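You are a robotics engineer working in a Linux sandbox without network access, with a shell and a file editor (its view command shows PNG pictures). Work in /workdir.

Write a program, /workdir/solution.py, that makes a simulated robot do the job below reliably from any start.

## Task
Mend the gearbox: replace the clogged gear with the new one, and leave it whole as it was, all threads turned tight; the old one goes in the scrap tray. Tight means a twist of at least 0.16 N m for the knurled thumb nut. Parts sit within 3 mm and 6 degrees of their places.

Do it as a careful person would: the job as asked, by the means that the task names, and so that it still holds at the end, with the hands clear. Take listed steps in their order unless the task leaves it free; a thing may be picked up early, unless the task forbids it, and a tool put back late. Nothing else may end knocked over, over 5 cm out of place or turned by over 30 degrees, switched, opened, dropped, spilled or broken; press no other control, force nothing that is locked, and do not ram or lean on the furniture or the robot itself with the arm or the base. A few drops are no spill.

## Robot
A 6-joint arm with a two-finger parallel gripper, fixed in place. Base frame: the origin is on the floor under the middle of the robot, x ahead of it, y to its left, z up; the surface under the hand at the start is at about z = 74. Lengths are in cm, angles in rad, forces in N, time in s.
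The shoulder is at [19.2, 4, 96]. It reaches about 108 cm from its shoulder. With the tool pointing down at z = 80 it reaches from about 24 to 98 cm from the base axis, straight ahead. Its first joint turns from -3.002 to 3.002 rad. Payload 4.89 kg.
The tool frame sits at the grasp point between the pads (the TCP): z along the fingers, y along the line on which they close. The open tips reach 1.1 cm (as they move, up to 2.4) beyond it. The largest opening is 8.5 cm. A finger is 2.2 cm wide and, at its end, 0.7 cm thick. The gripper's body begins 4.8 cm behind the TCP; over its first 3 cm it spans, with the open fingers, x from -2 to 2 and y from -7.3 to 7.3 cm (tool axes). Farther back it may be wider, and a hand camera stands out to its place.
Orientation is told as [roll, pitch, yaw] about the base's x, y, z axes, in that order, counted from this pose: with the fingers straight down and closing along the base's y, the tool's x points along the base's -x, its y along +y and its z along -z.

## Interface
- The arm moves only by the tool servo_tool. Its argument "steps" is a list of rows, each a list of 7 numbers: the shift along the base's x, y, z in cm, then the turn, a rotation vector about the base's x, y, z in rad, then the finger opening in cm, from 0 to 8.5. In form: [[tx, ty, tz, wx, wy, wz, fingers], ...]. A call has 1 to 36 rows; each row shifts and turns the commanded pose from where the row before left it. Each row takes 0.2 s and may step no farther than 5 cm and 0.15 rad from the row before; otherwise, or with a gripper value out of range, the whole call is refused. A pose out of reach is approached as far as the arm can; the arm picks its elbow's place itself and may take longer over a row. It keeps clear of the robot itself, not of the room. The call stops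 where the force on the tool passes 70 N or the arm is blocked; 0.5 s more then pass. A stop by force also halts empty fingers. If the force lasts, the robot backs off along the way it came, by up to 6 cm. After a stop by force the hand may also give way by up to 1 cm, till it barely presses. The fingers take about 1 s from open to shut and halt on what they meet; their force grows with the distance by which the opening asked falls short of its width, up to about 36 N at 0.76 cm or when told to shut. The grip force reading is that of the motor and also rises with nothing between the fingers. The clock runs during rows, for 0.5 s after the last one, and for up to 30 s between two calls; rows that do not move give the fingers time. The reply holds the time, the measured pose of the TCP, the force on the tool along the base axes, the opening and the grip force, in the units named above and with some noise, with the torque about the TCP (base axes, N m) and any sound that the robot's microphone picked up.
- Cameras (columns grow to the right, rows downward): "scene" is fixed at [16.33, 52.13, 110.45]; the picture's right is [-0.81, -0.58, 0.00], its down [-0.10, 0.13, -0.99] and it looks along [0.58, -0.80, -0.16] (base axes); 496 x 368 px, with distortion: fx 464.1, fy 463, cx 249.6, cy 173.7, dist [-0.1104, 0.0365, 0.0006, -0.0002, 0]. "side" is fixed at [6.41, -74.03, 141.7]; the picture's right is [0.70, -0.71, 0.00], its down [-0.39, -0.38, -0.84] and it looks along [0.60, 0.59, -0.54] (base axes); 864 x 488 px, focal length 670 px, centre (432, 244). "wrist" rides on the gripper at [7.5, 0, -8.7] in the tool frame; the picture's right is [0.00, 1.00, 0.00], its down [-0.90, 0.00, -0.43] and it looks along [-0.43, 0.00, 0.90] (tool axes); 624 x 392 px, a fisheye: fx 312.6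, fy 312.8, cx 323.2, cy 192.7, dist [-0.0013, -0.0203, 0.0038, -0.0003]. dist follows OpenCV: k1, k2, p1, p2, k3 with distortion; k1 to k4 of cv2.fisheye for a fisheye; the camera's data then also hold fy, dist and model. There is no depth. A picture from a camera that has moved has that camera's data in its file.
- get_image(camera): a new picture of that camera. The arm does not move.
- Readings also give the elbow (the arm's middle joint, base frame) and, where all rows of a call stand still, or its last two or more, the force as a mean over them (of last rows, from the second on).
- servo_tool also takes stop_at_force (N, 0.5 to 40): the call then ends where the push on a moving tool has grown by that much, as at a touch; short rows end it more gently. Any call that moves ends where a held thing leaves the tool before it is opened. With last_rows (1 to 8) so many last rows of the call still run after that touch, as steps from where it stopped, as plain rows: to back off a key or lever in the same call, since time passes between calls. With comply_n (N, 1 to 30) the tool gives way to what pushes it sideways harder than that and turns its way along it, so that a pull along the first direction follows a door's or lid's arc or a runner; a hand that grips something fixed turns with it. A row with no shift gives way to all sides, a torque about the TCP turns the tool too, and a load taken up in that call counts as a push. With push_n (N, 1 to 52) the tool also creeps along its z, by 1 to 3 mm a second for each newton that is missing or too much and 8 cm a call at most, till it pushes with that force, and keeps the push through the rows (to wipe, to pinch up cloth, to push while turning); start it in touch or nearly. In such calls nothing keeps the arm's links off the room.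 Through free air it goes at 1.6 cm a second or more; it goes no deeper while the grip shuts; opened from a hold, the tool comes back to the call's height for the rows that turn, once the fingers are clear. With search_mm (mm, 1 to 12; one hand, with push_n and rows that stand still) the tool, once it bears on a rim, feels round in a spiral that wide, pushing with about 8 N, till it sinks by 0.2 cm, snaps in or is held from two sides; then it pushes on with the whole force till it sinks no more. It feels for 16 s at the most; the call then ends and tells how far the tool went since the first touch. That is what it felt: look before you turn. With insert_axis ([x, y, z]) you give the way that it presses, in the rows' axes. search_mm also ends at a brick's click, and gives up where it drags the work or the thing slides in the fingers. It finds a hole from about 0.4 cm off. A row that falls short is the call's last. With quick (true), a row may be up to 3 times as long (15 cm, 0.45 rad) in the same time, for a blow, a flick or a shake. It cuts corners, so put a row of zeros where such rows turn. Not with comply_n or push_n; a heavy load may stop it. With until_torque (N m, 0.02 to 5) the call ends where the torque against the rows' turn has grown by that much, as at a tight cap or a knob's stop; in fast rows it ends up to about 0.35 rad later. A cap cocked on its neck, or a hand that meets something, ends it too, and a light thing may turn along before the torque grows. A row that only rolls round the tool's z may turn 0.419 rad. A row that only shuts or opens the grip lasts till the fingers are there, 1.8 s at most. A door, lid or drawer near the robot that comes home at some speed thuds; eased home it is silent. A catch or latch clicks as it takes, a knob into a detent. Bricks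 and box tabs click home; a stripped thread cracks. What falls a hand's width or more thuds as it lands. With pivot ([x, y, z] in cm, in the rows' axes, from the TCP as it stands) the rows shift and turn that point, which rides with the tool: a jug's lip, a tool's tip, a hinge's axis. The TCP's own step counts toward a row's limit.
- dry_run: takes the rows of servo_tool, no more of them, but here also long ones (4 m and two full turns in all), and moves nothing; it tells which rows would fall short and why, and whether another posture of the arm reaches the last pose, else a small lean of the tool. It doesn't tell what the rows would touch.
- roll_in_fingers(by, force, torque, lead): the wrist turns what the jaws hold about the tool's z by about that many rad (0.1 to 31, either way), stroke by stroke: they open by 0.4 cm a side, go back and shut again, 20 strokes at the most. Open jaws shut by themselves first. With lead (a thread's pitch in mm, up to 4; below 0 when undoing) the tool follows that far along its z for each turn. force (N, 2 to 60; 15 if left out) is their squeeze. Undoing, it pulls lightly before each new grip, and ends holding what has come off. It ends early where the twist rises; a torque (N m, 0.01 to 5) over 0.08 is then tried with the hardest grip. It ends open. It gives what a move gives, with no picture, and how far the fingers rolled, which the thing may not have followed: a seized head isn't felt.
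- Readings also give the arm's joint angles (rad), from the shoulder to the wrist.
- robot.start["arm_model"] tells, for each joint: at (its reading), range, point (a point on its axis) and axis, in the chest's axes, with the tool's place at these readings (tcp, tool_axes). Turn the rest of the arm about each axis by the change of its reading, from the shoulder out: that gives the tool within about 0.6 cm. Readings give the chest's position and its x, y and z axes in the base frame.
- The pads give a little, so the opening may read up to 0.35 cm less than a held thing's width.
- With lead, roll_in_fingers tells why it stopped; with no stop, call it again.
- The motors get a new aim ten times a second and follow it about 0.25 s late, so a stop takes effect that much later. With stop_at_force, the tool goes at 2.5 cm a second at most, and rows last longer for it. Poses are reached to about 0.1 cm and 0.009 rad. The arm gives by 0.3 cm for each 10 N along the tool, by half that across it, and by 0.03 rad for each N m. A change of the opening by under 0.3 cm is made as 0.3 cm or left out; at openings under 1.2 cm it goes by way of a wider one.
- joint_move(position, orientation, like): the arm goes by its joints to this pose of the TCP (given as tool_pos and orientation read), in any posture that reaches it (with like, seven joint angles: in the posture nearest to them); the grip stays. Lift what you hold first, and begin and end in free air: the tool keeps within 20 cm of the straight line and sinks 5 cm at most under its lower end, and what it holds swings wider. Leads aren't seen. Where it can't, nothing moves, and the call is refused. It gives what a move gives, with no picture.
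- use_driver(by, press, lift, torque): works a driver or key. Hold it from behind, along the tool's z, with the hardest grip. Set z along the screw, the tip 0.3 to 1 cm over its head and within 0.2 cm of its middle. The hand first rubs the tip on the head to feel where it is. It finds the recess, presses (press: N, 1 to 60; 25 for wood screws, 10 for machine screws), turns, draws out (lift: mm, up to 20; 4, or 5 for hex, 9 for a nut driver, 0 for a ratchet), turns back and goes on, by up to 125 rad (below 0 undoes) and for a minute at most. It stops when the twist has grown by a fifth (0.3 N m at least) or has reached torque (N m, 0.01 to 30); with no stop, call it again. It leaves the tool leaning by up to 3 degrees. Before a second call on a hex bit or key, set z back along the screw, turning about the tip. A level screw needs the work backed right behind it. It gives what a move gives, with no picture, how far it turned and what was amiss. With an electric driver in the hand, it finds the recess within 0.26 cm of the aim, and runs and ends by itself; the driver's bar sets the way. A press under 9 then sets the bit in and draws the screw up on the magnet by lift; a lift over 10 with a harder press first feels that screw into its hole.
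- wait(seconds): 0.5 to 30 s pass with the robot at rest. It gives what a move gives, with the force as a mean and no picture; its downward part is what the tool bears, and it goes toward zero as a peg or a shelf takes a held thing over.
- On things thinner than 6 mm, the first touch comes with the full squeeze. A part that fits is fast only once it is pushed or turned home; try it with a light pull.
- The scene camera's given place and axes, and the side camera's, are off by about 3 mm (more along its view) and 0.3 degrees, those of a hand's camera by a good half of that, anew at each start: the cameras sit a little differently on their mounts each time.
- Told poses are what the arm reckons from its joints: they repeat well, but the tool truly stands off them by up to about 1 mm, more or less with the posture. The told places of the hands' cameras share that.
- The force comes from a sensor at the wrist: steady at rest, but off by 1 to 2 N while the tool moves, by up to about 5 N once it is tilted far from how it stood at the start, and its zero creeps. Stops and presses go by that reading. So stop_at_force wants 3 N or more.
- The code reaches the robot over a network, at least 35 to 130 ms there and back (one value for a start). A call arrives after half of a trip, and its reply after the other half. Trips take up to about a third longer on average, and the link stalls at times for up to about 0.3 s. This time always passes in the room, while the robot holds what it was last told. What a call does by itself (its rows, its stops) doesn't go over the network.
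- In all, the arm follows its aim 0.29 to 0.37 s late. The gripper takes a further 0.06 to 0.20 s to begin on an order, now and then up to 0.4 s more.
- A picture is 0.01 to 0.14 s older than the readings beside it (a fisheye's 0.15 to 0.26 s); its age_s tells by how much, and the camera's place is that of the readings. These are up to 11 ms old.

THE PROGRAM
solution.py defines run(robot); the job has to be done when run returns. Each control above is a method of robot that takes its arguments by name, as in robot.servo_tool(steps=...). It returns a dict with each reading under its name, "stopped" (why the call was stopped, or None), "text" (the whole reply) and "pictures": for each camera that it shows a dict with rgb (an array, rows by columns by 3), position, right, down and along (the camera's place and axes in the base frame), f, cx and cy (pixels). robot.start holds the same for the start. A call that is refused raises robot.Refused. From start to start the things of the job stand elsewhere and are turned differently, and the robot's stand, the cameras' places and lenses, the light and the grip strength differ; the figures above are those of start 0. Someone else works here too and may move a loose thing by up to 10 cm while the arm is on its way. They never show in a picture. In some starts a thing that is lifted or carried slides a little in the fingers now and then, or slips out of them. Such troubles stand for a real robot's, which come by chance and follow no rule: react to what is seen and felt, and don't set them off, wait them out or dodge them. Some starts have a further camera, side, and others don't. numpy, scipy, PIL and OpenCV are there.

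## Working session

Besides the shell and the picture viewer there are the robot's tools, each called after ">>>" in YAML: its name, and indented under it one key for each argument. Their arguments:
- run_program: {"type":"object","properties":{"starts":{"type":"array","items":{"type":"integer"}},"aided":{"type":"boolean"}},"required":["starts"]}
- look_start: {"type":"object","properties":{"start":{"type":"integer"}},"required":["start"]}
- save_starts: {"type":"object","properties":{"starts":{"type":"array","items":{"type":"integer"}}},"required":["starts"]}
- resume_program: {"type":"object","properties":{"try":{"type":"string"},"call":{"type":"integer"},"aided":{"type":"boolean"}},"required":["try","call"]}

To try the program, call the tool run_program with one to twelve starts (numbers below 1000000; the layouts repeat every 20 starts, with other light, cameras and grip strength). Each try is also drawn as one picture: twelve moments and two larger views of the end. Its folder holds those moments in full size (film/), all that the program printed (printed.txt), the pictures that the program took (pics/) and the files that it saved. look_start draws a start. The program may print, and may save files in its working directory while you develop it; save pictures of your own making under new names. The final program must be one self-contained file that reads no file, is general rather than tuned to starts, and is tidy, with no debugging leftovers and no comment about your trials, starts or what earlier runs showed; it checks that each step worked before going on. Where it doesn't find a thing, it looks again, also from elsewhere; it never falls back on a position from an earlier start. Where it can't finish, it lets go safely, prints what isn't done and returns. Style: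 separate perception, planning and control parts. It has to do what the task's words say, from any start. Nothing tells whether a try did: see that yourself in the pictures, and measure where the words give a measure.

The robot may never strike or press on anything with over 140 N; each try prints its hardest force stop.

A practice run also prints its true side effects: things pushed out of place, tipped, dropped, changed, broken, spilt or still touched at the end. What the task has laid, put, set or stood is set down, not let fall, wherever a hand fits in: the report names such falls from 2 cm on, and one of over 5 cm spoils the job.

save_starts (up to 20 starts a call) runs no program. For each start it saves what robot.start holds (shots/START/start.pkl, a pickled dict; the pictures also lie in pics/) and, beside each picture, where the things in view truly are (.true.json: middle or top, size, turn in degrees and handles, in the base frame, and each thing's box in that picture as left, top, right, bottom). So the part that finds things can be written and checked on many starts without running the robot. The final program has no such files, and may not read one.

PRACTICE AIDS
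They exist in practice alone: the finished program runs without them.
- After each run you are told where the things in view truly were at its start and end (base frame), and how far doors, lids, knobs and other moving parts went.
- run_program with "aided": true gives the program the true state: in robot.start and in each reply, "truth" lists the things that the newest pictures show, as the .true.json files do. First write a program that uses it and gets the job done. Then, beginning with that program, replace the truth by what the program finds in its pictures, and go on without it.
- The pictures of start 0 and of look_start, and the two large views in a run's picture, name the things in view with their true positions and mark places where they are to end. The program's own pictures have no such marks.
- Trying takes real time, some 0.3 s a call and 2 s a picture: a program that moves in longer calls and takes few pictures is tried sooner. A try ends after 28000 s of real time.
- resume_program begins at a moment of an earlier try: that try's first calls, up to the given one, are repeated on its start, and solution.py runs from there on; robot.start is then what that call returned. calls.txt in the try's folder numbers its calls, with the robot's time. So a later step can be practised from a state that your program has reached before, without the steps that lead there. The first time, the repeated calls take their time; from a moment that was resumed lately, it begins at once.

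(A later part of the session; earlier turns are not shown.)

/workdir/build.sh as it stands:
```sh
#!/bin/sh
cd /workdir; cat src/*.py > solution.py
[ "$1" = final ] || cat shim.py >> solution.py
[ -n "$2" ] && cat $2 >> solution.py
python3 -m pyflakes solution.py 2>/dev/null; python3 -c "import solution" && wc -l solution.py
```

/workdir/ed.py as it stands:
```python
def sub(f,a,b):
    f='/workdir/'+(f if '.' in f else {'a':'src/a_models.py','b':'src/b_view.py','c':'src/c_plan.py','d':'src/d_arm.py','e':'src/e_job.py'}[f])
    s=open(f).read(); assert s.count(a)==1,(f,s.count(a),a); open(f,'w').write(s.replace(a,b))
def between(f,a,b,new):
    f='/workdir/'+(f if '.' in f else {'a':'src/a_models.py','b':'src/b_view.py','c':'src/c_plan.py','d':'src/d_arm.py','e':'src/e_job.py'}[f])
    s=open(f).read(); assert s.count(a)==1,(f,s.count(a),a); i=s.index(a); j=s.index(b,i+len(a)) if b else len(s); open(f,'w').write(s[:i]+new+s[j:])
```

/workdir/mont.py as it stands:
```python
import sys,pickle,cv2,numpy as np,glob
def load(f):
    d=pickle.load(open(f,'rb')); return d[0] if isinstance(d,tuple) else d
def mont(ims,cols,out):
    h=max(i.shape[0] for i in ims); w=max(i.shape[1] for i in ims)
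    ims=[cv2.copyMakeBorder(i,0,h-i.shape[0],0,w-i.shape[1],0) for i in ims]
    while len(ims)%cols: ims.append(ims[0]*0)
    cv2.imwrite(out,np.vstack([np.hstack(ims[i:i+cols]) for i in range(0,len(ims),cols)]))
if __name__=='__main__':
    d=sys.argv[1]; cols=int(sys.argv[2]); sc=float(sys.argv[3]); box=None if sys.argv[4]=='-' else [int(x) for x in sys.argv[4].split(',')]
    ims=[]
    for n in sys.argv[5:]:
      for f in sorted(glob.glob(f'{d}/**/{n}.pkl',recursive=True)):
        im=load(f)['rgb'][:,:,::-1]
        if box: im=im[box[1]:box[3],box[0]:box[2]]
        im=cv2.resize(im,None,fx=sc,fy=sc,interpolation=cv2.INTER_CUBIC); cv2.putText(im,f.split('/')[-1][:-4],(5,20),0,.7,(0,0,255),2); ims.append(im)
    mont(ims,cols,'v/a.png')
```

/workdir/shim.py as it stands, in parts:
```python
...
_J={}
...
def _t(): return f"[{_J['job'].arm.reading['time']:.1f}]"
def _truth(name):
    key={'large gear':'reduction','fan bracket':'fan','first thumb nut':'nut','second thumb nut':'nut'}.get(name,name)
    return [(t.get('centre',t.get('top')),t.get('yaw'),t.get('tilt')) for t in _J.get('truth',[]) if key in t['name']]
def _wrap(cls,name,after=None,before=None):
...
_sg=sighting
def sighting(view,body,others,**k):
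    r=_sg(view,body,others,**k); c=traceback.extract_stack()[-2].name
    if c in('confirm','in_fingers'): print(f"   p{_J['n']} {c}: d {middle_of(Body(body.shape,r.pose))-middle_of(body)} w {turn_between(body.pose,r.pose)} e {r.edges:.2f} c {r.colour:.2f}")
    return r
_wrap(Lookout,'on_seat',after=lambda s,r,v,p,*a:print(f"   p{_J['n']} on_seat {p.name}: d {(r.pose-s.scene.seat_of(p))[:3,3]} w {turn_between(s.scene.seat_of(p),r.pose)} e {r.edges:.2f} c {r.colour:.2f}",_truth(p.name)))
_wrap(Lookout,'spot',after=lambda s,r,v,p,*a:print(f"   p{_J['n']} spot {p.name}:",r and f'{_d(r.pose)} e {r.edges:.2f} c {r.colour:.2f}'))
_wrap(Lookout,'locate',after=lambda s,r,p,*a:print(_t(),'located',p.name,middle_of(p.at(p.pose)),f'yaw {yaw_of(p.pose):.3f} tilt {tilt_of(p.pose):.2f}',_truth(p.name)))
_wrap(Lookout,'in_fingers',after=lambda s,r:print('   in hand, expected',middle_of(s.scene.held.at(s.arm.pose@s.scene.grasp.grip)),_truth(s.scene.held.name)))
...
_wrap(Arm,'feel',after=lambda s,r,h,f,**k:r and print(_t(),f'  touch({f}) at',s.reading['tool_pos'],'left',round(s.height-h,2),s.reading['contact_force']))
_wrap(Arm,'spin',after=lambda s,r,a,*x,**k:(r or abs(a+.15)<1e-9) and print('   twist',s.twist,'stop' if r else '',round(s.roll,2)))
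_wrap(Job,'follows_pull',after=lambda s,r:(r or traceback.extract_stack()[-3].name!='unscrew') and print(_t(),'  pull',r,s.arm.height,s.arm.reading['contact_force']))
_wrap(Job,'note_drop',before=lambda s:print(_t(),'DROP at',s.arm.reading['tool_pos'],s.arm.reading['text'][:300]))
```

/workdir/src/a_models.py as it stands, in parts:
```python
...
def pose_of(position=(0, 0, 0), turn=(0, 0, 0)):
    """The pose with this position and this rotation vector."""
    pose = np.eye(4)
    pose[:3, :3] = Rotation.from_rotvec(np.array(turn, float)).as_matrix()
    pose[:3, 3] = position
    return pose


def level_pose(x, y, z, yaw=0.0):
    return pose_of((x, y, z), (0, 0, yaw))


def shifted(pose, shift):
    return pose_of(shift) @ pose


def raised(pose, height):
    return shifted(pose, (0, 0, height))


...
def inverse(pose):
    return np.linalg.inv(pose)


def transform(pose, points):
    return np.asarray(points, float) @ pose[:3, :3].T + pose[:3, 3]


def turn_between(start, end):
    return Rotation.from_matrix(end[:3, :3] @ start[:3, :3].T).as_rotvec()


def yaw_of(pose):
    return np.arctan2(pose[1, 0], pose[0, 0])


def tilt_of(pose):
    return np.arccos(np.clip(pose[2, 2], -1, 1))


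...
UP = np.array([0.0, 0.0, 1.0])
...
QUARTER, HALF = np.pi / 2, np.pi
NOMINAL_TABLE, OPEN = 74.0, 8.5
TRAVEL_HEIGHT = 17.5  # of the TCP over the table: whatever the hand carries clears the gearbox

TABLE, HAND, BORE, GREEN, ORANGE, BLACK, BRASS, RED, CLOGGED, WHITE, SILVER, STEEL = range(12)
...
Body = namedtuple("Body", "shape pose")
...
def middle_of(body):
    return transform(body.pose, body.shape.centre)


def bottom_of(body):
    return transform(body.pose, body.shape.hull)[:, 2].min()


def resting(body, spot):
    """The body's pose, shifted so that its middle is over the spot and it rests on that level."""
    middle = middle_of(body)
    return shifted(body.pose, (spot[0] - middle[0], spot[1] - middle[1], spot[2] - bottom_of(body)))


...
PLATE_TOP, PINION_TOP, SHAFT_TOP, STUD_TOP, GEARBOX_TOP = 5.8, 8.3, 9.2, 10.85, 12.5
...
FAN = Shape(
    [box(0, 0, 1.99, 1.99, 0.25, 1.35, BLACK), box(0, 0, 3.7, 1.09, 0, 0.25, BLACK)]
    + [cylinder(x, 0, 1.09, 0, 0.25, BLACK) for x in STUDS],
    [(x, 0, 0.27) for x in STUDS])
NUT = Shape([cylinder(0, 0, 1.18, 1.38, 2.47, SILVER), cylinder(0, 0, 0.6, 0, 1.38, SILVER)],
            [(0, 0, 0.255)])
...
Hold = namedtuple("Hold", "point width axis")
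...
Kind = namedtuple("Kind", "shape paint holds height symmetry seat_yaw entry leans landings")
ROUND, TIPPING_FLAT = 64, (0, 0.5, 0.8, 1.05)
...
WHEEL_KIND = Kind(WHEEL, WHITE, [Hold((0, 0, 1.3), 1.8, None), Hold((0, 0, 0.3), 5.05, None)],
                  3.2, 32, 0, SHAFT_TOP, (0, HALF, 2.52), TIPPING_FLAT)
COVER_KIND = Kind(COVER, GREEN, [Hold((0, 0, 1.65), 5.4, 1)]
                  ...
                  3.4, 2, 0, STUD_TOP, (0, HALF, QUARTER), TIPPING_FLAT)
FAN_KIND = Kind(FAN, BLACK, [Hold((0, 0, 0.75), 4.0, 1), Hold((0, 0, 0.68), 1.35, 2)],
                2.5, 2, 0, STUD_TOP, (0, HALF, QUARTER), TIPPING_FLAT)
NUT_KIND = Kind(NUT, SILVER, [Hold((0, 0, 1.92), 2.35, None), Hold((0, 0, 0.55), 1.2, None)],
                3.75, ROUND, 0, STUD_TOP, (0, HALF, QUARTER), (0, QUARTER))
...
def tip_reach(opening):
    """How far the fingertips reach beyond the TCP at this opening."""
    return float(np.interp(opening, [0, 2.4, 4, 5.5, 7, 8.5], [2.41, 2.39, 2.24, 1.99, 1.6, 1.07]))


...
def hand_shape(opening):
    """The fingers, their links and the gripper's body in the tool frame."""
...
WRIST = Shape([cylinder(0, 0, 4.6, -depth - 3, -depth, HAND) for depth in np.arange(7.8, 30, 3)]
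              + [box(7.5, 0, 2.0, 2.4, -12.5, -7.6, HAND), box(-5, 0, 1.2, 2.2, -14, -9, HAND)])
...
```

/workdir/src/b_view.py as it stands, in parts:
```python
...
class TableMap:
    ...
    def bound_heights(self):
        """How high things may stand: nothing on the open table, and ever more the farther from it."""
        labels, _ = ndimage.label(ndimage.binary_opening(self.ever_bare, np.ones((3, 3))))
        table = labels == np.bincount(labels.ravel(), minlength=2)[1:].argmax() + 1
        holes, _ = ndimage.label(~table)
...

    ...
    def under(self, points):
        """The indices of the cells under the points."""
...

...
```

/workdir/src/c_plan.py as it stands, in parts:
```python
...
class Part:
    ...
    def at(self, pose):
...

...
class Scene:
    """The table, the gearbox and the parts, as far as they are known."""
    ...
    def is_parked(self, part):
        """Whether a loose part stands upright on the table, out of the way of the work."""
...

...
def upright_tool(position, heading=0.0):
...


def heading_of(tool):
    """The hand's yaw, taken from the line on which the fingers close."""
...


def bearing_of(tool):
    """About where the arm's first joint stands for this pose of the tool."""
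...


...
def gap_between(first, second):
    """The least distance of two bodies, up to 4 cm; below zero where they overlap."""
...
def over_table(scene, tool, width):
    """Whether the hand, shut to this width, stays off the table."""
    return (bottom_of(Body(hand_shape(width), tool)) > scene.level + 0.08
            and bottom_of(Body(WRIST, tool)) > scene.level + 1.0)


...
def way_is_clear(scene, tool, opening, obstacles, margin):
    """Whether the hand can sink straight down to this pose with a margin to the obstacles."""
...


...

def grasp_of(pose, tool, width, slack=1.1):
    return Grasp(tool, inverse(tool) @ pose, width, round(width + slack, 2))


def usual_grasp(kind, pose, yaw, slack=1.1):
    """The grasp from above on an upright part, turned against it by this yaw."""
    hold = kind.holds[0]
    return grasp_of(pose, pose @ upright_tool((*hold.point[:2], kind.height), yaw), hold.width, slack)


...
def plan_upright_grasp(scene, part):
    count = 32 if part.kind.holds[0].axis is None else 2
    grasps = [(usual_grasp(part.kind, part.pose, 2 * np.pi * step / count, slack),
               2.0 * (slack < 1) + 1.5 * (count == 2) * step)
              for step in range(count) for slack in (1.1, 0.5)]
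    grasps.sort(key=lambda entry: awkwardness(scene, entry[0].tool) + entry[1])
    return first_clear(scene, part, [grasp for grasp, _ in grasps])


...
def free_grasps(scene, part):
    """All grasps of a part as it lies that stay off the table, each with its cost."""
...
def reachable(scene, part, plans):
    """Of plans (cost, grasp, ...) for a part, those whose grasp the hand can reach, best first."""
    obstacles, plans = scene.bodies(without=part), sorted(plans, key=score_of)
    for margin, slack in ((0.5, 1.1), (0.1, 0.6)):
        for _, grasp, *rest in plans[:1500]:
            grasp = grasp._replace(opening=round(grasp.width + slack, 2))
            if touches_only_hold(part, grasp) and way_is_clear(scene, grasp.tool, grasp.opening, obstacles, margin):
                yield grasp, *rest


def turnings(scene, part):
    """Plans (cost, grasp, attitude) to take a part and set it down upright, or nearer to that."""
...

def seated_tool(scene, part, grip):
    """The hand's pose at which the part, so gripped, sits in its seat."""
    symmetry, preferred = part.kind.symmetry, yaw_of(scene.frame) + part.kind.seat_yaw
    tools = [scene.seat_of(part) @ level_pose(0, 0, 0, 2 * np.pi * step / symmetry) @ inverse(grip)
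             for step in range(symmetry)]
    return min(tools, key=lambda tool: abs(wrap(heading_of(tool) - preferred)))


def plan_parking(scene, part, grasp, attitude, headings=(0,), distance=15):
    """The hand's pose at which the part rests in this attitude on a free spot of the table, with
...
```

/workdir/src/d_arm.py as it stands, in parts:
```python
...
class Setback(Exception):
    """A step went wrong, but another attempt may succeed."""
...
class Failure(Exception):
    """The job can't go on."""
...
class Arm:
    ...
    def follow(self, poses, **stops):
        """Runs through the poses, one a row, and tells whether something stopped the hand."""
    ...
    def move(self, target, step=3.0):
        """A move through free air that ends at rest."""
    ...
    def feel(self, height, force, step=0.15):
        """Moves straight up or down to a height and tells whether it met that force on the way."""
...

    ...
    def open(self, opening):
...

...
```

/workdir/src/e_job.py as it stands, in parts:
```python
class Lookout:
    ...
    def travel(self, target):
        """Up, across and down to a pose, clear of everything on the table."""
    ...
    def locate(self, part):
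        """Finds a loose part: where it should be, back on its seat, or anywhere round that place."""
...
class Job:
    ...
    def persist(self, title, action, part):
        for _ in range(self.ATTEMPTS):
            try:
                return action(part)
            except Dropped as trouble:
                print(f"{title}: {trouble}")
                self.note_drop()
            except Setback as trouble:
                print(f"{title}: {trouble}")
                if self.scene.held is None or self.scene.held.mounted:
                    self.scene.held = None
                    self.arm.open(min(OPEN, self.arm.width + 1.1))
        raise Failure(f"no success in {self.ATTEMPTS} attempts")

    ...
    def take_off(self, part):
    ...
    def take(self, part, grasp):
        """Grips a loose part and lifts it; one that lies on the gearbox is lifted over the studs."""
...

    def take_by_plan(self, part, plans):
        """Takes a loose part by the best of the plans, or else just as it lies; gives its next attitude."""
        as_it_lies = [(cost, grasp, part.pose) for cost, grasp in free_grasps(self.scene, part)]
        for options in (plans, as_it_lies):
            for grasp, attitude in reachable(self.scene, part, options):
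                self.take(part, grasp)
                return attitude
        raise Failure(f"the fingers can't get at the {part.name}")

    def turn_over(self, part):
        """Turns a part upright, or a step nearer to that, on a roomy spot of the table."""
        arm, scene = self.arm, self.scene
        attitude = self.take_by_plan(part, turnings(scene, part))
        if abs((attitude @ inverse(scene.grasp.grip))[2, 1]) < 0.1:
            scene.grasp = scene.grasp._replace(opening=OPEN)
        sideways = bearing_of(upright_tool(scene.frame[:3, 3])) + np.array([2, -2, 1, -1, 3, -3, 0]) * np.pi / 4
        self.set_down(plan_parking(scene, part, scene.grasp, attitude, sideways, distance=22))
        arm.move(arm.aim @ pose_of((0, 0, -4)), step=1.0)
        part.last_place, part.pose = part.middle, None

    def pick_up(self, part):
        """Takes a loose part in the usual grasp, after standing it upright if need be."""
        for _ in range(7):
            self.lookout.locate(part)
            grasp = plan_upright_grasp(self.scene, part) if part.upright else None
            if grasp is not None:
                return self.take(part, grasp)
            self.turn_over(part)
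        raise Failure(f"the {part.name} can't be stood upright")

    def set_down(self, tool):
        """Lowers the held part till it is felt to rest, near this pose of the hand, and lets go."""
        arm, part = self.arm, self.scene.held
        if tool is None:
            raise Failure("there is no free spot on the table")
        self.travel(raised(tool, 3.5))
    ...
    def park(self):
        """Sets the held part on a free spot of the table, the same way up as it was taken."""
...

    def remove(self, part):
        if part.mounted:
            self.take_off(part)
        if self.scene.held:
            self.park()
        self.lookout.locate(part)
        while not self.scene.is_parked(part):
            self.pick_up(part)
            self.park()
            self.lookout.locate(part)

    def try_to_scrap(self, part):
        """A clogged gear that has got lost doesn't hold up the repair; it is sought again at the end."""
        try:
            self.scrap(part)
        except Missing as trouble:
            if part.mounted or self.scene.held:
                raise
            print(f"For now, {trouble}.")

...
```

```bash
cd /workdir && python3 - <<'E'
from ed import *
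between('e','    def remove(self, part):','    def try_to_scrap','''    def remove(self, part):
        if part.mounted:
            self.take_off(part)
        for _ in range(4):
            if self.scene.held:
                self.park()
            self.lookout.locate(part)
            if self.scene.is_parked(part):
                return
            self.pick_up(part)
        raise Setback("it doesn't stay where it is set down")

''')
between('shim.py','def sighting(view,body','_wrap(Lookout,\'on_seat\'','''def sighting(views,body,others,**k):
    r=_sg(views,body,others,**k); c=traceback.extract_stack()[-2].name
    if c in('confirm','in_fingers'): print(f"   p{_J['n']} {c}: d {middle_of(Body(body.shape,r.pose))-middle_of(body)} w {turn_between(body.pose,r.pose)} e {r.edges:.2f} c {r.colour:.2f}")
    return r
_sa=seen_anyhow
def seen_anyhow(views,kind,level,others,point):
    t=_time.time(); r=_sa(views,kind,level,others,point)
    print(f"   p{_J['n']} anyhow {len(views)} views at {point}:",r and f'{middle_of(Body(kind.shape,r.pose))} yaw {yaw_of(r.pose):.2f} tilt {tilt_of(r.pose):.2f} e {r.edges:.2f} c {r.colour:.2f}',f'cpu {_time.time()-t:.0f}'); return r
_wrap(Lookout,'leads',after=lambda s,r,v,p,*a:traceback.extract_stack()[-3].name=='locate' and print(f"   p{_J['n']} leads {p.name}:",np.round(r,1).tolist(),_truth(p.name)))
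_wrap(Job,'take_by_plan',after=lambda s,r,p,*a:print(_t(),'  free grasp',p.name,'w',s.scene.grasp.width,'lean',round(HALF-tilt_of(s.scene.grasp.tool),2),'heading',round(heading_of(s.scene.grasp.tool),2),'-> tilt',round(tilt_of(r),2),'lean',round(HALF-tilt_of(r@inverse(s.scene.grasp.grip)),2)))
''')
sub('shim.py',"print(_t(),'located',p.name","print(_t(),'located',p.name")
sub('shim.py',"_wrap(Job,'note_drop',before=lambda s:print(_t(),'DROP at',s.arm.reading['tool_pos'],s.arm.reading['text'][:300]))","_wrap(Job,'note_drop',before=lambda s:print(_t(),'DROP',s.scene.held.name,'at',s.arm.reading['tool_pos'],s.arm.reading['stopped'],s.arm.reading['text'][-120:].replace('\\n',' ')))")
sub('shim.py',"_wrap(Arm,'spin',after=lambda s,r,a,*x,**k:(r or abs(a+.15)<1e-9) and print('   twist',s.twist,'stop' if r else '',round(s.roll,2)))","_wrap(Arm,'spin',after=lambda s,r,a,*x,**k:(r or abs(a+.15)<1e-9) and print(' tw',s.twist,'stop' if r else '',end=''))")
E
./build.sh && cat > t7.py <<'E'
from dev import *
import itertools
# offline planner test on a synthetic scene
s=Scene(); s.frame=level_pose(63,-10,74); s.level=74
x,y=s.map.cells[...,0],s.map.cells[...,1]; s.map.bare=(x>22)&(x<78)&(y>-70)&(y<45); s.map.ever_bare=s.map.bare.copy(); s.map.skyline=s.map.bound_heights()
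s.tray.pose=level_pose(69,-40,74)
for p in s.stack[1:]+[s.new_gear]:
    for lean in p.kind.leans[1:]:
      for yaw,spot in ((0.3,(48,-10,74)),(1.5,(48,-10,74)),(0.2,(63,-17.8-p.kind.shape.size[1]/2,74))):
        p.mounted=False; p.pose=resting(p.at(level_pose(0,0,0,yaw)@pose_of(turn=(lean,0,0))),spot)
        t=time.time(); pl=turnings(s,p); t1=time.time(); r=next(reachable(s,p,pl),None); t2=time.time()
        if r:
            g,a=r; side=bearing_of(upright_tool(s.frame[:3,3]))+np.array([2,-2,1,-1,3,-3,0])*np.pi/4; T=plan_parking(s,p,g._replace(opening=OPEN),a,side,22)
            print(p.name,f'{lean:.2f} {yaw} n{len(pl)} w{g.width} lean {HALF-tilt_of(g.tool):.2f} hd {heading_of(g.tool):.2f} mid {transform(g.grip,p.kind.shape.centre).round(2)} -> tilt {tilt_of(a):.2f}',T is not None and f'lean {HALF-tilt_of(T):.2f} hd {heading_of(T):.2f} {T[:3,3].round(0)}',np.round([t1-t,t2-t1,time.time()-t2],1))
        else:
            r=next(reachable(s,p,[(c,g,p.pose) for c,g in free_grasps(s,p)]),None)
            print(p.name,f'{lean:.2f} {yaw} n{len(pl)} NO TURN',r and f'relocate w{r[0].width} lean {HALF-tilt_of(r[0].tool):.2f}',np.round([t1-t,t2-t1,time.time()-t2],1))
    p.pose=None; p.mounted=p is not s.new_gear
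    if p.name.startswith('first'): s.stack[-1].kind=NUT_KIND._replace(leans=(0,))
E
timeout 550 python3 t7.py
```

```text
1849 solution.py
filament guide 3.14 0.3 n16 NO TURN relocate w2.8 lean 0.00 [0.1 0.1 0. ]
filament guide 3.14 1.5 n16 w2.8 lean 1.05 hd 1.50 mid [0.37 0.74 3.84] -> tilt 1.05 lean 1.04 hd 1.16 [54.  7. 81.] [0.1 0.  0. ]
filament guide 3.14 0.2 n16 w2.8 lean 0.79 hd 0.20 mid [-0.71  0.74  3.25] -> tilt 1.05 lean 1.31 hd 1.16 [57. 13. 80.] [0.1 0.  0. ]
filament guide -1.57 0.3 n132 w1.73 lean 0.00 hd 0.30 mid [ 2.53 -0.01  0.96] -> tilt 1.05 False [0.1 0.  0.7]
filament guide -1.57 1.5 n132 w1.73 lean 0.00 hd 1.50 mid [ 2.53 -0.01  0.96] -> tilt 1.05 False [0.1 0.  0.7]
filament guide -1.57 0.2 n132 NO TURN relocate w1.73 lean 0.79 [0.1 0.7 1.5]
filament guide 1.57 0.3 n228 w1.73 lean 0.00 hd 0.30 mid [2.53 0.01 2.44] -> tilt 1.05 lean 0.52 hd 1.16 [55. 13. 78.] [0.1 0.  0. ]
filament guide 1.57 1.5 n228 w1.73 lean 0.00 hd 1.50 mid [2.53 0.   2.44] -> tilt 1.05 lean 0.52 hd 1.16 [55. 13. 78.] [0.1 0.  0. ]
filament guide 1.57 0.2 n228 w1.73 lean 0.00 hd 0.20 mid [-2.27  0.01  2.69] -> tilt 1.05 lean 0.52 hd 1.16 [53.  9. 78.] [0.1 0.6 0. ]
large gear 3.14 0.3 n0 NO TURN relocate w5.05 lean 0.00 [1.  0.  0.1]
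large gear 3.14 1.5 n0 NO TURN relocate w5.05 lean 0.00 [1.  0.  0.1]
large gear 3.14 0.2 n0 NO TURN relocate w5.05 lean 0.00 [1.  0.  0.2]
large gear 2.52 0.3 n106 w5.05 lean 1.05 hd -1.27 mid [-0.57  0.    1.31] -> tilt 0.80 lean 0.67 hd 1.16 [54.  9. 77.] [0.2 0.  0. ]
large gear 2.52 1.5 n106 NO TURN relocate w5.05 lean 0.00 [0.2 0.4 0.1]
large gear 2.52 0.2 n106 w5.05 lean 0.79 hd -1.37 mid [-0.57  0.    1.46] -> tilt 1.05 lean 0.68 hd 1.16 [54.  9. 77.] [0.2 0.  0. ]
gear cover 3.14 0.3 n30 NO TURN relocate w2.72 lean 0.00 [0.2 0.1 0. ]
gear cover 3.14 1.5 n30 w2.72 lean 1.05 hd -1.64 mid [ 1.6 -0.   5.3] -> tilt 1.05 lean 1.04 hd 1.16 [ 54. -34.  83.] [0.2 0.  0. ]
gear cover 3.14 0.2 n30 w2.72 lean 0.79 hd 0.20 mid [-2.47 -0.    4.88] -> tilt 1.05 lean 1.31 hd 1.16 [60. 15. 83.] [0.2 0.  0. ]
gear cover 1.57 0.3 n236 w2.12 lean 0.00 hd 0.30 mid [-4.2  -0.    1.69] -> tilt 1.05 lean 0.52 hd 1.16 [ 53. -34.  78.] [0.1 0.  0. ]
gear cover 1.57 1.5 n236 w2.12 lean 0.00 hd 1.50 mid [-4.2   0.    1.69] -> tilt 1.05 lean 0.52 hd 1.16 [ 53. -34.  78.] [0.1 0.  0. ]
gear cover 1.57 0.2 n236 w2.12 lean 0.26 hd 0.20 mid [-4.06 -0.    2.78] -> tilt 1.05 lean 0.58 hd 1.16 [ 52. -34.  78.] [0.1 0.  0. ]
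fan bracket 3.14 0.3 n0 NO TURN relocate w4.0 lean 0.00 [0. 0. 0.]
fan bracket 3.14 1.5 n0 NO TURN relocate w4.0 lean 0.00 [0. 0. 0.]
fan bracket 3.14 0.2 n0 NO TURN None [0.  0.  0.2]
fan bracket 1.57 0.3 n98 w1.35 lean 0.00 hd 0.30 mid [0.  0.  1.7] -> tilt 1.05 False [0.1 0.  0.7]
fan bracket 1.57 1.5 n98 w1.35 lean 0.00 hd 1.50 mid [-0.   0.   1.7] -> tilt 1.05 False [0.1 0.  0.7]
fan bracket 1.57 0.2 n98 NO TURN None [0.1 0.5 1.1]
first thumb nut 3.14 0.3 n384 w1.2 lean 1.05 hd -1.27 mid [-1.09  0.    2.54] -> tilt 1.57 lean 0.52 hd 1.16 [ 42. -20.  77.] [0.9 0.1 0. ]
first thumb nut 3.14 1.5 n384 w1.2 lean 1.05 hd -1.25 mid [-1.09 -0.    2.54] -> tilt 1.57 lean 0.52 hd 1.16 [ 42. -20.  77.] [0.8 0.1 0. ]
first thumb nut 3.14 0.2 n384 w1.2 lean 1.05 hd -1.37 mid [-1.09  0.    2.54] -> tilt 1.57 lean 0.52 hd 1.16 [ 42. -20.  77.] [0.8 0.1 0. ]
first thumb nut 1.57 0.3 n24 w2.35 lean 0.79 hd -1.27 mid [-0.02 -0.    2.17] -> tilt 0.00 lean 0.79 hd 1.16 [ 42. -19.  77.] [0. 0. 0.]
first thumb nut 1.57 1.5 n24 NO TURN relocate w2.35 lean 0.00 [0.  0.1 0. ]
first thumb nut 1.57 0.2 n24 w2.35 lean 0.79 hd -1.37 mid [-0.02  0.    2.17] -> tilt 0.00 lean 0.79 hd 1.16 [ 42. -19.  77.] [0. 0. 0.]
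new gear 1.57 0.3 n9 w1.78 lean 0.52 hd -1.27 mid [-0.  -0.   2.2] -> tilt 0.40 lean 0.65 hd 1.16 [ 42. -19.  77.] [0. 0. 0.]
new gear 1.57 1.5 n9 NO TURN relocate w1.78 lean 0.00 [0.  0.1 0. ]
new gear 1.57 0.2 n9 w1.78 lean 0.52 hd -1.37 mid [ 0.  -0.   2.2] -> tilt 0.40 lean 0.65 hd 1.16 [ 42. -19.  77.] [0. 0. 0.]
```

```bash
cd /workdir && python3 - <<'E'
from ed import *
sub('a','''                  3.2, 32, 0, SHAFT_TOP, (0, HALF, 2.52), TIPPING_FLAT)''','''                  3.2, 32, 0, SHAFT_TOP, (0, HALF, 2.52), (*TIPPING_FLAT, 1.23))''')
sub('a','''FAN_KIND = Kind(FAN, BLACK, [Hold((0, 0, 0.75), 4.0, 1), Hold((0, 0, 0.68), 1.35, 2)],''','''FAN_KIND = Kind(FAN, BLACK, [Hold((0, 0, 0.75), 4.0, 1), Hold((0, 0, 0.68), 1.35, 2)]
                + [Hold((x, 0, 0.12), 2.18, 1) for x in (-3.7, 3.7)],''')
sub('a','''NUT_KIND = Kind(NUT, SILVER, [Hold((0, 0, 1.92), 2.35, None), Hold((0, 0, 0.55), 1.2, None)],''','''NUT_KIND = Kind(NUT, SILVER, [Hold((0, 0, 1.92), 2.35, None), Hold((0, 0, 0.55), 1.2, None),
                              Hold((0, 0, 1.23), 2.47, 2)],''')
sub('c','''    """Whether the hand, shut to this width, stays off the table."""
    return (bottom_of(Body(hand_shape(width), tool)) > scene.level + 0.08
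            and bottom_of(Body(WRIST, tool)) > scene.level + 1.0)''','''    """Whether the hand stays off the table, both shut to this width and a little open."""
    return all(bottom_of(Body(shape, tool)) > scene.level + margin
               for shape, margin in ((hand_shape(width), 0.08), (hand_shape(width + SLACK), 0.03), (WRIST, 1.0)))''')
sub('c','def grasp_of(pose, tool, width, slack=1.1):','def grasp_of(pose, tool, width, slack=SLACK):')
sub('c','def usual_grasp(kind, pose, yaw, slack=1.1):','def usual_grasp(kind, pose, yaw, slack=SLACK):')
sub('c','for slack in (1.1, 0.5)]','for slack in (SLACK, 0.5)]')
sub('c','in ((0.5, 1.1), (0.1, 0.6)):','in ((0.5, SLACK), (0.1, 0.6)):')
sub('a','NOMINAL_TABLE, OPEN = 74.0, 8.5\n','NOMINAL_TABLE, OPEN = 74.0, 8.5\nSLACK = 1.1  # by how much the fingers stand wider than a part on their way to it\n')
s=open('src/e_job.py').read().replace('self.arm.width + 1.1','self.arm.width + SLACK'); open('src/e_job.py','w').write(s)
sub('c','''def seated_tool(''','''def plan_drag(scene, part):
    """A pose at which the shut fingertips press on a part, and a shift that draws it into the open."""
    obstacles = scene.bodies(without=part)

    def room(shift):
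        bodies = [part.at(shifted(part.pose, share * shift)) for share in (0.1, 0.3, 0.6, 1)]
        return (sum(min(gap_between(body, obstacle) for obstacle in obstacles) for body in bodies)
                - scene.map.skyline[scene.map.under(part.middle + 2 * shift)])

    shift = max((level_pose(0, 0, 0, step * np.pi / 6)[:3, 0] * 7 for step in range(12)), key=room)
    for heading in sorted(np.arange(-6, 7) * np.pi / 8, key=abs):
        tool = upright_tool(part.middle + (tip_reach(0) + 0.4) * UP, heading)
        if all(way_is_clear(scene, shifted(tool, share * shift), 0, obstacles, 0.1) for share in (0, 0.5, 1)):
            return tool, shift
    return None


def seated_tool(''')
between('e','    def take_by_plan(','    def pick_up(','''    def take_by_plan(self, part, plans):
        """Takes a loose part by the best of the plans, or else just as it lies; gives its next attitude."""
        as_it_lies = [(cost, grasp, part.pose) for cost, grasp in free_grasps(self.scene, part)]
        for options in (plans, as_it_lies):
            for grasp, attitude in reachable(self.scene, part, options):
                self.take(part, grasp)
                return attitude
        self.drag_free(part)
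        raise Setback("it had to be drawn into the open first")

    def drag_free(self, part):
        """Draws a part away from its neighbours with the fingertips."""
        arm, plan = self.arm, plan_drag(self.scene, part)
        if plan is None:
            raise Failure(f"the fingers can't get at the {part.name}")
        tool, shift = plan
        arm.opening = 0.0
        self.travel(raised(tool, 3))
        if arm.feel(tool[2, 3] - 0.8, 4):
            arm.follow([shifted(arm.aim, share * shift) for share in np.linspace(0.05, 1, 20)], stop_at_force=15)
        arm.move(raised(arm.aim, 3))
        part.last_place, part.pose = part.middle + shift, None

    def turn_over(self, part):
        """Turns a part upright, or a step nearer to that, on a roomy spot of the table."""
        arm, scene = self.arm, self.scene
        attitude = self.take_by_plan(part, turnings(scene, part))
        if abs((attitude @ inverse(scene.grasp.grip))[2, 1]) < 0.02:
            scene.grasp = scene.grasp._replace(opening=OPEN)
        sideways = bearing_of(upright_tool(scene.frame[:3, 3])) + np.array([2, -2, 1, -1, 3, -3, 0]) * np.pi / 4
        self.set_down(plan_parking(scene, part, scene.grasp, attitude, sideways, distance=22))
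        arm.move(arm.aim @ pose_of((0, 0, -4)), step=1.0)
        part.last_place, part.pose = part.middle, None

''')
s=open('t7.py').read().replace("g._replace(opening=OPEN)","g._replace(opening=OPEN) if abs((a@inverse(g.grip))[2,1])<.02 else g").replace("r and f'relocate","(r or print('   drag',plan_drag(s,p) and plan_drag(s,p)[1])) and f'relocate").replace("-17.8-","-16.2-"); open('t7.py','w').write(s)
E
./build.sh; timeout 550 python3 t7.py | cut -c1-150
```

```text
1883 solution.py
filament guide 3.14 0.3 n16 NO TURN relocate w2.8 lean 0.00 [0.1 0.1 0. ]
filament guide 3.14 1.5 n16 w2.8 lean 1.05 hd 1.50 mid [0.37 0.74 3.84] -> tilt 1.05 lean 1.04 hd 1.16 [54.  7. 81.] [0.1 0.  0. ]
   drag [-0. -7.  0.]
filament guide 3.14 0.2 n16 NO TURN None [0.1 0.1 1. ]
filament guide -1.57 0.3 n72 w1.73 lean 0.00 hd 0.30 mid [ 2.53 -0.01  1.21] -> tilt 1.05 lean 0.52 hd 1.16 [57. 13. 77.] [0.1 0.  0. ]
filament guide -1.57 1.5 n72 w1.73 lean 0.00 hd 1.50 mid [ 2.53 -0.01  1.21] -> tilt 1.05 lean 0.52 hd 1.16 [57. 13. 77.] [0.1 0.  0. ]
   drag [-0. -7.  0.]
filament guide -1.57 0.2 n72 NO TURN None [0.1 0.4 2. ]
filament guide 1.57 0.3 n228 w1.73 lean 0.00 hd 0.30 mid [2.53 0.01 2.44] -> tilt 1.05 lean 0.52 hd 1.16 [55. 13. 78.] [0.1 0.  0. ]
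filament guide 1.57 1.5 n228 w1.73 lean 0.00 hd 1.50 mid [2.53 0.   2.44] -> tilt 1.05 lean 0.52 hd 1.16 [55. 13. 78.] [0.1 0.  0. ]
   drag [-0. -7.  0.]
filament guide 1.57 0.2 n228 NO TURN None [0.1 1.2 2.4]
large gear 3.14 0.3 n144 w5.05 lean 0.79 hd 1.09 mid [0.41 0.   1.77] -> tilt 1.23 lean 1.13 hd 1.16 [56. 12. 77.] [1.1 0.  0. ]
large gear 3.14 1.5 n144 w5.05 lean 0.79 hd 1.11 mid [ 0.41 -0.    1.77] -> tilt 1.23 lean 1.13 hd 1.16 [56. 12. 77.] [1.1 0.  0. ]
large gear 3.14 0.2 n144 w5.05 lean 0.79 hd 0.99 mid [0.41 0.   1.77] -> tilt 1.23 lean 1.13 hd 1.16 [56. 12. 77.] [1.1 0.  0. ]
large gear 2.52 0.3 n238 w5.05 lean 1.05 hd -1.27 mid [-0.57  0.    1.31] -> tilt 0.80 lean 0.67 hd 1.16 [54.  9. 77.] [0.2 0.  0. ]
large gear 2.52 1.5 n238 NO TURN relocate w5.05 lean 0.00 [0.2 0.8 0. ]
large gear 2.52 0.2 n238 w5.05 lean 1.05 hd -1.37 mid [-0.57  0.    1.31] -> tilt 0.80 lean 0.67 hd 1.16 [54.  9. 77.] [0.2 0.  0. ]
gear cover 3.14 0.3 n30 NO TURN relocate w2.72 lean 0.00 [0.2 0.1 0. ]
gear cover 3.14 1.5 n30 w2.72 lean 1.05 hd -1.64 mid [ 1.6 -0.   5.3] -> tilt 1.05 lean 1.04 hd 1.16 [ 54. -34.  83.] [0.2 0.  0. ]
gear cover 3.14 0.2 n30 w2.72 lean 0.79 hd 0.20 mid [-2.47  0.    4.88] -> tilt 1.05 lean 1.31 hd 1.16 [60. 15. 83.] [0.2 0.  0. ]
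gear cover 1.57 0.3 n236 w2.12 lean 0.00 hd 0.30 mid [-4.2  -0.    1.69] -> tilt 1.05 lean 0.52 hd 1.16 [ 53. -34.  78.] [0.1 0.  0. ]
gear cover 1.57 1.5 n236 w2.12 lean 0.00 hd 1.50 mid [-4.2   0.    1.69] -> tilt 1.05 lean 0.52 hd 1.16 [ 53. -34.  78.] [0.1 0.  0. ]
gear cover 1.57 0.2 n236 w2.12 lean 0.52 hd 0.20 mid [-3.14 -0.    4.04] -> tilt 1.05 lean 0.72 hd 1.16 [ 52. -34.  78.] [0.1 0.2 0. ]
fan bracket 3.14 0.3 n30 NO TURN relocate w2.18 lean 0.00 [0.2 0.1 0. ]
fan bracket 3.14 1.5 n30 w2.18 lean 1.05 hd -1.64 mid [ 0.87 -0.    5.17] -> tilt 1.05 lean 1.04 hd 1.16 [ 53. -34.  82.] [0.2 0.  0. ]
fan bracket 3.14 0.2 n30 w2.18 lean 0.79 hd 0.20 mid [-2.22 -0.    5.2 ] -> tilt 1.05 lean 1.31 hd 1.16 [60. 16. 82.] [0.2 0.1 0. ]
fan bracket 1.57 0.3 n94 w1.35 lean 0.00 hd 0.30 mid [0.  0.  1.7] -> tilt 1.05 lean 0.52 hd 1.16 [ 54. -30.  77.] [0.1 0.  0. ]
fan bracket 1.57 1.5 n94 w1.35 lean 0.00 hd 1.50 mid [-0.   0.   1.7] -> tilt 1.05 lean 0.52 hd 1.16 [ 54. -30.  77.] [0.1 0.  0. ]
   drag [-0. -7.  0.]
fan bracket 1.57 0.2 n94 NO TURN None [0.1 0.5 1.2]
first thumb nut 3.14 0.3 n384 w1.2 lean 1.05 hd -1.27 mid [-1.09  0.    2.54] -> tilt 1.57 lean 0.52 hd 1.16 [ 42. -20.  77.] [0.8 0.1 0. ]
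first thumb nut 3.14 1.5 n384 w1.2 lean 1.05 hd -1.25 mid [-1.09 -0.    2.54] -> tilt 1.57 lean 0.52 hd 1.16 [ 42. -20.  77.] [0.8 0.1 0. ]
first thumb nut 3.14 0.2 n384 w1.2 lean 1.05 hd -1.37 mid [-1.09  0.    2.54] -> tilt 1.57 lean 0.52 hd 1.16 [ 42. -20.  77.] [0.8 0.1 0. ]
first thumb nut 1.57 0.3 n24 w2.35 lean 0.79 hd -1.27 mid [-0.02 -0.    2.17] -> tilt 0.00 lean 0.79 hd 1.16 [ 42. -19.  77.] [0.1 0.  0. ]
first thumb nut 1.57 1.5 n24 NO TURN relocate w2.35 lean 0.00 [0.1 0.1 0. ]
first thumb nut 1.57 0.2 n24 w2.35 lean 0.79 hd -1.37 mid [-0.02  0.    2.17] -> tilt 0.00 lean 0.79 hd 1.16 [ 42. -19.  77.] [0.1 0.  0. ]
new gear 1.57 0.3 n9 w1.78 lean 0.52 hd -1.27 mid [-0.  -0.   2.2] -> tilt 0.40 lean 0.65 hd 1.16 [ 42. -19.  77.] [0. 0. 0.]
new gear 1.57 1.5 n9 NO TURN relocate w1.78 lean 0.00 [0.  0.1 0. ]
new gear 1.57 0.2 n9 w1.78 lean 0.52 hd -1.37 mid [-0.  -0.   2.2] -> tilt 0.40 lean 0.65 hd 1.16 [ 42. -19.  77.] [0. 0. 0.]
```

>>> run_program:
  starts: [4,5,6,7,8,9,10,11,12,13,14,15]
  aided: true

```text
start 4: the program ran to its end; ended at 1091 s after 572 calls; force stops 0; side effects: none; picture: runs/022_start4/film.png
truly, at the start (base frame, cm): new gear middle [65.8, -13.9, 74.7], turned 37.0 degrees; filament guide middle [68.0, -25.7, 80.7], turned -90.0 degrees; large reduction gear middle [68.0, -25.0, 82.4], turned -90.0 degrees; gear cover middle [68.0, -25.0, 82.6], turned -90.0 degrees; bracket fan middle [68.0, -25.0, 84.4], turned -90.0 degrees; knurled thumb nut middle [63.8, -25.0, 85.2], turned -90.0 degrees; knurled thumb nut middle [72.2, -25.0, 85.2], turned -90.0 degrees; clogged gear middle [68.0, -25.0, 80.5], turned -90.0 degrees; scrap tray top [74.0, -55.0, 74.4], turned -90.0 degrees
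truly, at the end (base frame, cm): new gear middle [68.0, -24.9, 80.5], turned 155.0 degrees; filament guide middle [68.0, -25.7, 80.7], turned -90.0 degrees; large reduction gear middle [68.0, -24.9, 82.4], turned -91.0 degrees; gear cover middle [68.0, -24.9, 82.6], turned -90.0 degrees; bracket fan middle [68.1, -24.9, 84.4], turned -90.0 degrees; knurled thumb nut middle [63.8, -25.0, 85.2], turned 85.0 degrees; knurled thumb nut middle [72.2, -24.9, 85.2], turned -63.0 degrees; clogged gear middle [74.5, -54.9, 75.1], turned -146.0 degrees; scrap tray top [74.0, -55.0, 74.4], turned -90.0 degrees; scrap tray middle [74.0, -55.0, 75.5], turned -90.0 degrees; leaflet middle [100.1, -20.9, 87.3], turned -79.0 degrees
[74.0, -55.0, 74.4], -90.0, None), ([74.0, -55.0, 75.5], -90.0, 0)]
   p82 leads scrap tray: [[74.1, -54.9, 75.5]] [([74.0, -55.0, 74.4], -90.0, None), ([74.0, -55.0, 75.5], -90.0, 0)]
   p83 leads scrap tray: [[74.1, -54.8, 75.5]] [([74.0, -55.0, 74.4], -90.0, None), ([74.0, -55.0, 75.5], -90.0, 0)]
   p84 leads scrap tray: [[74.1, -54.7, 75.5]] [([74.0, -55.0, 74.4], -90.0, None), ([74.0, -55.0, 75.5], -90.0, 0)]
   p85 leads scrap tray: [[74.2, -54.8, 75.5]] [([74.0, -55.0, 74.4], -90.0, None), ([74.0, -55.0, 75.5], -90.0, 0)]
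   p86 leads scrap tray: [[74.3, -54.9, 75.5]] [([74.0, -55.0, 74.4], -90.0, None), ([74.0, -55.0, 75.5], -90.0, 0)]
   p87 leads scrap tray: [[74.3, -55.0, 75.5]] [([74.0, -55.0, 74.4], -90.0, None), ([74.0, -55.0, 75.5], -90.0, 0)]
   p88 leads scrap tray: [[74.0, -54.9, 75.5]] [([74.0, -55.0, 74.4], -90.0, None), ([74.0, -55.0, 75.5], -90.0, 0)]
   p89 leads scrap tray: [[74.1, -54.8, 75.5]] [([74.0, -55.0, 74.4], -90.0, None), ([74.0, -55.0, 75.5], -90.0, 0)]
   p90 leads scrap tray: [[74.0, -54.7, 75.5]] [([74.0, -55.0, 74.4], -90.0, None), ([74.0, -55.0, 75.5], -90.0, 0)]
   p91 leads scrap tray: [[74.1, -54.6, 75.5]] [([74.0, -55.0, 74.4], -90.0, None), ([74.0, -55.0, 75.5], -90.0, 0)]
   p92 leads scrap tray: [[74.0, -54.7, 75.5]] [([74.0, -55.0, 74.4], -90.0, None), ([74.0, -55.0, 75.5], -90.0, 0)]
   p93 leads scrap tray: [[74.1, -54.9, 75.5]] [([74.0, -55.0, 74.4], -90.0, None), ([74.0, -55.0, 75.5], -90.0, 0)]
   p94 leads scrap tray: [[74.1, -54.9, 75.5]] [([74.0, -55.0, 74.4], -90.0, None), ([74.0, -55.0, 75.5], -90.0, 0)]
   p95 leads scrap tray: [[74.1, -54.7, 75.5]] [([74.0, -55.0, 74.4], -90.0, None), ([74.0, -55.0, 75.5], -90.0, 0)]
   p96 leads scrap tray: [[74.2, -54.7, 75.5]] [([74.0, -55.0, 74.4], -90.0, None), ([74.0, -55.0, 75.5], -90.0, 0)]
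   p97 leads scrap tray: [[74.2, -54.8, 75.5]] [([74.0, -55.0, 74.4], -90.0, None), ([74.0, -55.0, 75.5], -90.0, 0)]
   p98 leads scrap tray: [[74.4, -54.9, 75.5]] [([74.0, -55.0, 74.4], -90.0, None), ([74.0, -55.0, 75.5], -90.0, 0)]
   p99 leads scrap tray: [[74.3, -54.9, 75.5]] [([74.0, -55.0, 74.4], -90.0, None), ([74.0, -55.0, 75.5], -90.0, 0)]
   p100 leads scrap tray: [[74.1, -54.9, 75.5]] [([74.0, -55.0, 74.4], -90.0, None), ([74.0, -55.0, 75.5], -90.0, 0)]
   p101 leads scrap tray: [[74.2, -54.8, 75.5]] [([74.0, -55.0, 74.4], -90.0, None), ([74.0, -55.0, 75.5], -90.0, 0)]
Stopped: the scrap tray wasn't found. Not done: see that the clogged gear is in the tray.

start 5: the program ran to its end; ended at 939 s after 456 calls; force stops 0; side effects: none; picture: runs/022_start5/film.png
truly, at the start (base frame, cm): new gear middle [61.5, -27.2, 74.7], turned 172.0 degrees; filament guide middle [63.0, -15.7, 80.7], turned -90.0 degrees; large reduction gear middle [63.0, -15.0, 82.4], turned -90.0 degrees; gear cover middle [63.0, -15.0, 82.6], turned -90.0 degrees; bracket fan middle [63.0, -15.0, 84.4], turned -90.0 degrees; knurled thumb nut middle [58.8, -15.0, 85.2], turned -90.0 degrees; knurled thumb nut middle [67.2, -15.0, 85.2], turned -90.0 degrees; clogged gear middle [63.0, -15.0, 80.5], turned -90.0 degrees; scrap tray top [69.0, -45.0, 74.4], turned -90.0 degrees; scrap tray middle [69.0, -45.0, 75.5], turned -90.0 degrees
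truly, at the end (base frame, cm): new gear middle [63.0, -14.9, 80.5], turned -126.0 degrees; filament guide middle [63.1, -15.7, 80.7], turned -90.0 degrees; large reduction gear middle [63.0, -15.0, 82.4], turned -90.0 degrees; gear cover middle [63.0, -14.9, 82.6], turned -90.0 degrees; bracket fan middle [62.9, -14.9, 84.4], turned -90.0 degrees; knurled thumb nut middle [58.8, -15.0, 85.2], turned 3.0 degrees; knurled thumb nut middle [67.2, -14.9, 85.2], turned 1.0 degrees; clogged gear middle [68.6, -44.2, 75.1], turned -150.0 degrees; scrap tray top [69.0, -45.0, 74.4], turned -90.0 degrees; scrap tray middle [69.0, -45.0, 75.5], turned -90.0 degrees; leaflet middle [87.2, -22.1, 87.3], turned -94.0 degrees
]
[722.2]   touch(4) at [63.0, -14.84, 86.22] left 0.6 [-0.4, -0.4, 0.3]
   p43 on_seat fan bracket: d [ 0.018  0.049 -0.045] w [0.    0.004 0.005] e 0.88 c 0.94 [([62.9, -14.9, 84.4], -90.0, 0)]
[726.3] == s15 fit the first thumb nut
   p44 confirm: d [ 0.04  -0.001 -0.002] w [ 0.  0. -0.] e 0.73 c 0.76
   p44 spot first thumb nut: [49.088 -9.542 74.018] yaw 0.000 tilt 0.000 e 0.73 c 0.76
[731.3] located first thumb nut [49.048 -9.542 75.256] yaw -0.000 tilt 0.00 [([51.5, -24.5, 75.2], -98.0, 0), ([49.1, -9.6, 75.2], -103.0, 0)]
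[736.7] grip 2.32 31.9 miss [ 0.015 -0.004 -0.021]
   p45 in_fingers: d [0.035 0.03  0.056] w [-0.001  0.003 -0.   ] e 0.87 c 0.89
   in hand, expected [ 67.259 -14.843  87.295] [([51.5, -24.5, 75.2], -98.0, 0), ([67.3, -14.9, 87.3], -102.0, 1)]
[750.7]   touch(4) at [67.23, -14.89, 88.23] left 0.66 [-1.1, 0.1, -0.2]
[757.6]   pull False 88.15 [-2.0, 1.0, 3.6]
 tw -0.12 stop tw 0.15  tw 0.19  tw 0.27  tw 0.27    p46 on_seat first thumb nut: d [-0.058  0.01   0.063] w [-0.001 -0.005  0.   ] e 0.84 c 0.77 [([51.5, -24.5, 75.2], -98.0, 0), ([67.2, -15.0, 85.2], 1.0, 0)]
[828.0] == s16 fit the second thumb nut
   p47 confirm: d [0.013 0.025 0.005] w [-0.    -0.     0.001] e 0.80 c 0.77
   p47 spot second thumb nut: [ 51.521 -24.486  74.025] yaw -0.001 tilt 0.000 e 0.80 c 0.77
[833.1] located second thumb nut [ 51.508 -24.512  75.256] yaw -0.000 tilt 0.00 [([51.5, -24.5, 75.2], -98.0, 0), ([67.2, -15.0, 85.2], 1.0, 0)]
[838.9] grip 2.35 31.5 miss [ 0.002 -0.032 -0.011]
   p48 in_fingers: d [-0.099  0.007  0.146] w [-0.     0.023  0.   ] e 0.81 c 0.77
   in hand, expected [ 58.834 -14.885  87.315] [([58.8, -15.0, 87.3], -98.0, 1), ([67.2, -15.0, 85.2], 1.0, 0)]
[852.3]   touch(4) at [58.82, -14.87, 88.26] left 0.69 [-0.6, 0.0, -0.4]
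[859.2]   pull False 88.2 [-2.5, 0.7, 4.0]
 tw -0.14 stop tw 0.22  tw 0.27    p49 on_seat second thumb nut: d [-0.071  0.015  0.101] w [-0.001 -0.001  0.   ] e 0.90 c 0.77 [([58.8, -15.0, 85.2], 3.0, 0), ([67.2, -14.9, 85.2], 1.0, 0)]
[928.4] == s17 see that the clogged gear is in the tray
   p50 confirm: d [ 0.018 -0.22  -0.015] w [0.    0.001 0.002] e 0.87 c 0.95
[933.8] located scrap tray [ 68.652 -44.394  75.738] yaw -3.138 tilt 0.00 [([69.0, -45.0, 74.4], -90.0, None), ([69.0, -45.0, 75.5], -90.0, 0)]
   p51 confirm: d [-0.065  0.01  -0.002] w [ 0. -0.  0.] e 0.96 c 0.92
[936.0] located clogged gear [ 68.699 -44.14   75.364] yaw -1.043 tilt 0.00 [([68.6, -44.2, 75.1], -150.0, 0)]
The gearbox is mended.

start 6: the program ran to its end; ended at 880 s after 430 calls; force stops 0; side effects: none; picture: runs/022_start6/film.png
truly, at the start (base frame, cm): new gear middle [55.5, -0.1, 74.7], turned 24.0 degrees; filament guide middle [58.0, -10.7, 80.7], turned -90.0 degrees; large reduction gear middle [58.0, -10.0, 82.4], turned -90.0 degrees; gear cover middle [58.0, -10.0, 82.6], turned -90.0 degrees; bracket fan middle [58.0, -10.0, 84.4], turned -90.0 degrees; knurled thumb nut middle [53.8, -10.0, 85.2], turned -90.0 degrees; knurled thumb nut middle [62.2, -10.0, 85.2], turned -90.0 degrees; clogged gear middle [58.0, -10.0, 80.5], turned -90.0 degrees; scrap tray top [64.0, -40.0, 74.4], turned -90.0 degrees
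truly, at the end (base frame, cm): new gear middle [58.0, -10.0, 80.5], turned 164.0 degrees; filament guide middle [58.0, -10.8, 80.7], turned -90.0 degrees; large reduction gear middle [58.0, -10.0, 82.4], turned -90.0 degrees; gear cover middle [58.0, -10.0, 82.6], turned -90.0 degrees; bracket fan middle [58.0, -10.0, 84.4], turned -90.0 degrees; knurled thumb nut middle [53.8, -10.0, 85.2], turned 1.0 degrees; knurled thumb nut middle [62.2, -10.0, 85.2], turned -173.0 degrees; clogged gear middle [64.0, -39.9, 75.1], turned -150.0 degrees; scrap tray top [64.0, -40.0, 74.4], turned -90.0 degrees; scrap tray middle [64.0, -40.0, 75.5], turned -90.0 degrees
hand, expected [58.104 -9.96  86.775] [([58.0, -10.0, 86.8], -90.0, 0)]
[651.5]   touch(4) at [58.08, -9.99, 86.23] left 0.61 [-0.8, 0.3, 1.3]
   p39 on_seat fan bracket: d [ 0.068 -0.035  0.024] w [-0.001 -0.     0.006] e 0.92 c 0.95 [([58.0, -10.0, 84.4], -90.0, 0)]
[655.9] == s15 fit the first thumb nut
   p40 confirm: d [-0.118 -0.008  0.003] w [-0.    -0.    -0.001] e 0.83 c 0.78
   p40 spot first thumb nut: [ 43.435 -13.528  74.022] yaw -0.000 tilt 0.000 e 0.80 c 0.78
[661.0] located first thumb nut [ 43.554 -13.52   75.255] yaw -0.000 tilt 0.00 [([54.5, -24.5, 75.2], -100.0, 0), ([43.4, -13.5, 75.2], -105.0, 0)]
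[667.5] grip 2.35 40.9 miss [ 0.069 -0.035  0.   ]
   p41 in_fingers: d [-0.178 -0.014  0.078] w [ 0.     0.002 -0.   ] e 0.94 c 0.87
   in hand, expected [62.315 -9.93  87.285] [([54.5, -24.5, 75.2], -100.0, 0), ([62.1, -10.0, 87.3], -105.0, 0)]
[681.8]   touch(4) at [62.41, -9.97, 88.52] left 0.95 [-0.1, 0.3, 1.2]
[688.8]   pull False 88.24 [-6.3, 1.9, 2.5]
 tw -0.08 stop tw 0.17  tw 0.24  tw 0.31    p42 on_seat first thumb nut: d [-0.037  0.01   0.033] w [-0.001 -0.003 -0.   ] e 0.85 c 0.82 [([54.5, -24.5, 75.2], -100.0, 0), ([62.2, -10.0, 85.2], -173.0, 0)]
[767.5] == s16 fit the second thumb nut
   p43 confirm: d [ 0.05  -0.003  0.003] w [-0.    -0.    -0.001] e 0.87 c 0.78
[772.7] located second thumb nut [ 54.514 -24.5    75.255] yaw -0.000 tilt 0.00 [([54.5, -24.5, 75.2], -100.0, 0), ([62.2, -10.0, 85.2], -173.0, 0)]
[779.0] grip 2.31 40.8 miss [-0.009  0.062 -0.01 ]
   p44 in_fingers: d [-0.097  0.004  0.138] w [-0.     0.017 -0.   ] e 0.90 c 0.75
   in hand, expected [53.878 -9.925 87.305] [([53.8, -10.0, 87.3], -100.0, 0), ([62.2, -10.0, 85.2], -173.0, 0)]
[792.8]   touch(4) at [53.92, -9.94, 88.28] left 0.71 [-1.0, 0.3, 1.0]
[799.8]   pull False 88.18 [0.5, 2.6, 5.8]
 tw -0.07 stop tw 0.17  tw 0.22  tw 0.3    p45 on_seat second thumb nut: d [-0.062  0.024  0.137] w [-0.003 -0.005 -0.   ] e 0.93 c 0.77 [([53.8, -10.0, 85.2], 1.0, 0), ([62.2, -10.0, 85.2], -173.0, 0)]
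[870.4] == s17 see that the clogged gear is in the tray
   p46 confirm: d [ 0.021 -0.055 -0.005] w [0. 0. 0.] e 0.95 c 0.99
[874.5] located scrap tray [ 64.097 -40.048  75.491] yaw 0.004 tilt 0.00 [([64.0, -40.0, 74.4], -90.0, None), ([64.0, -40.0, 75.5], -90.0, 0)]
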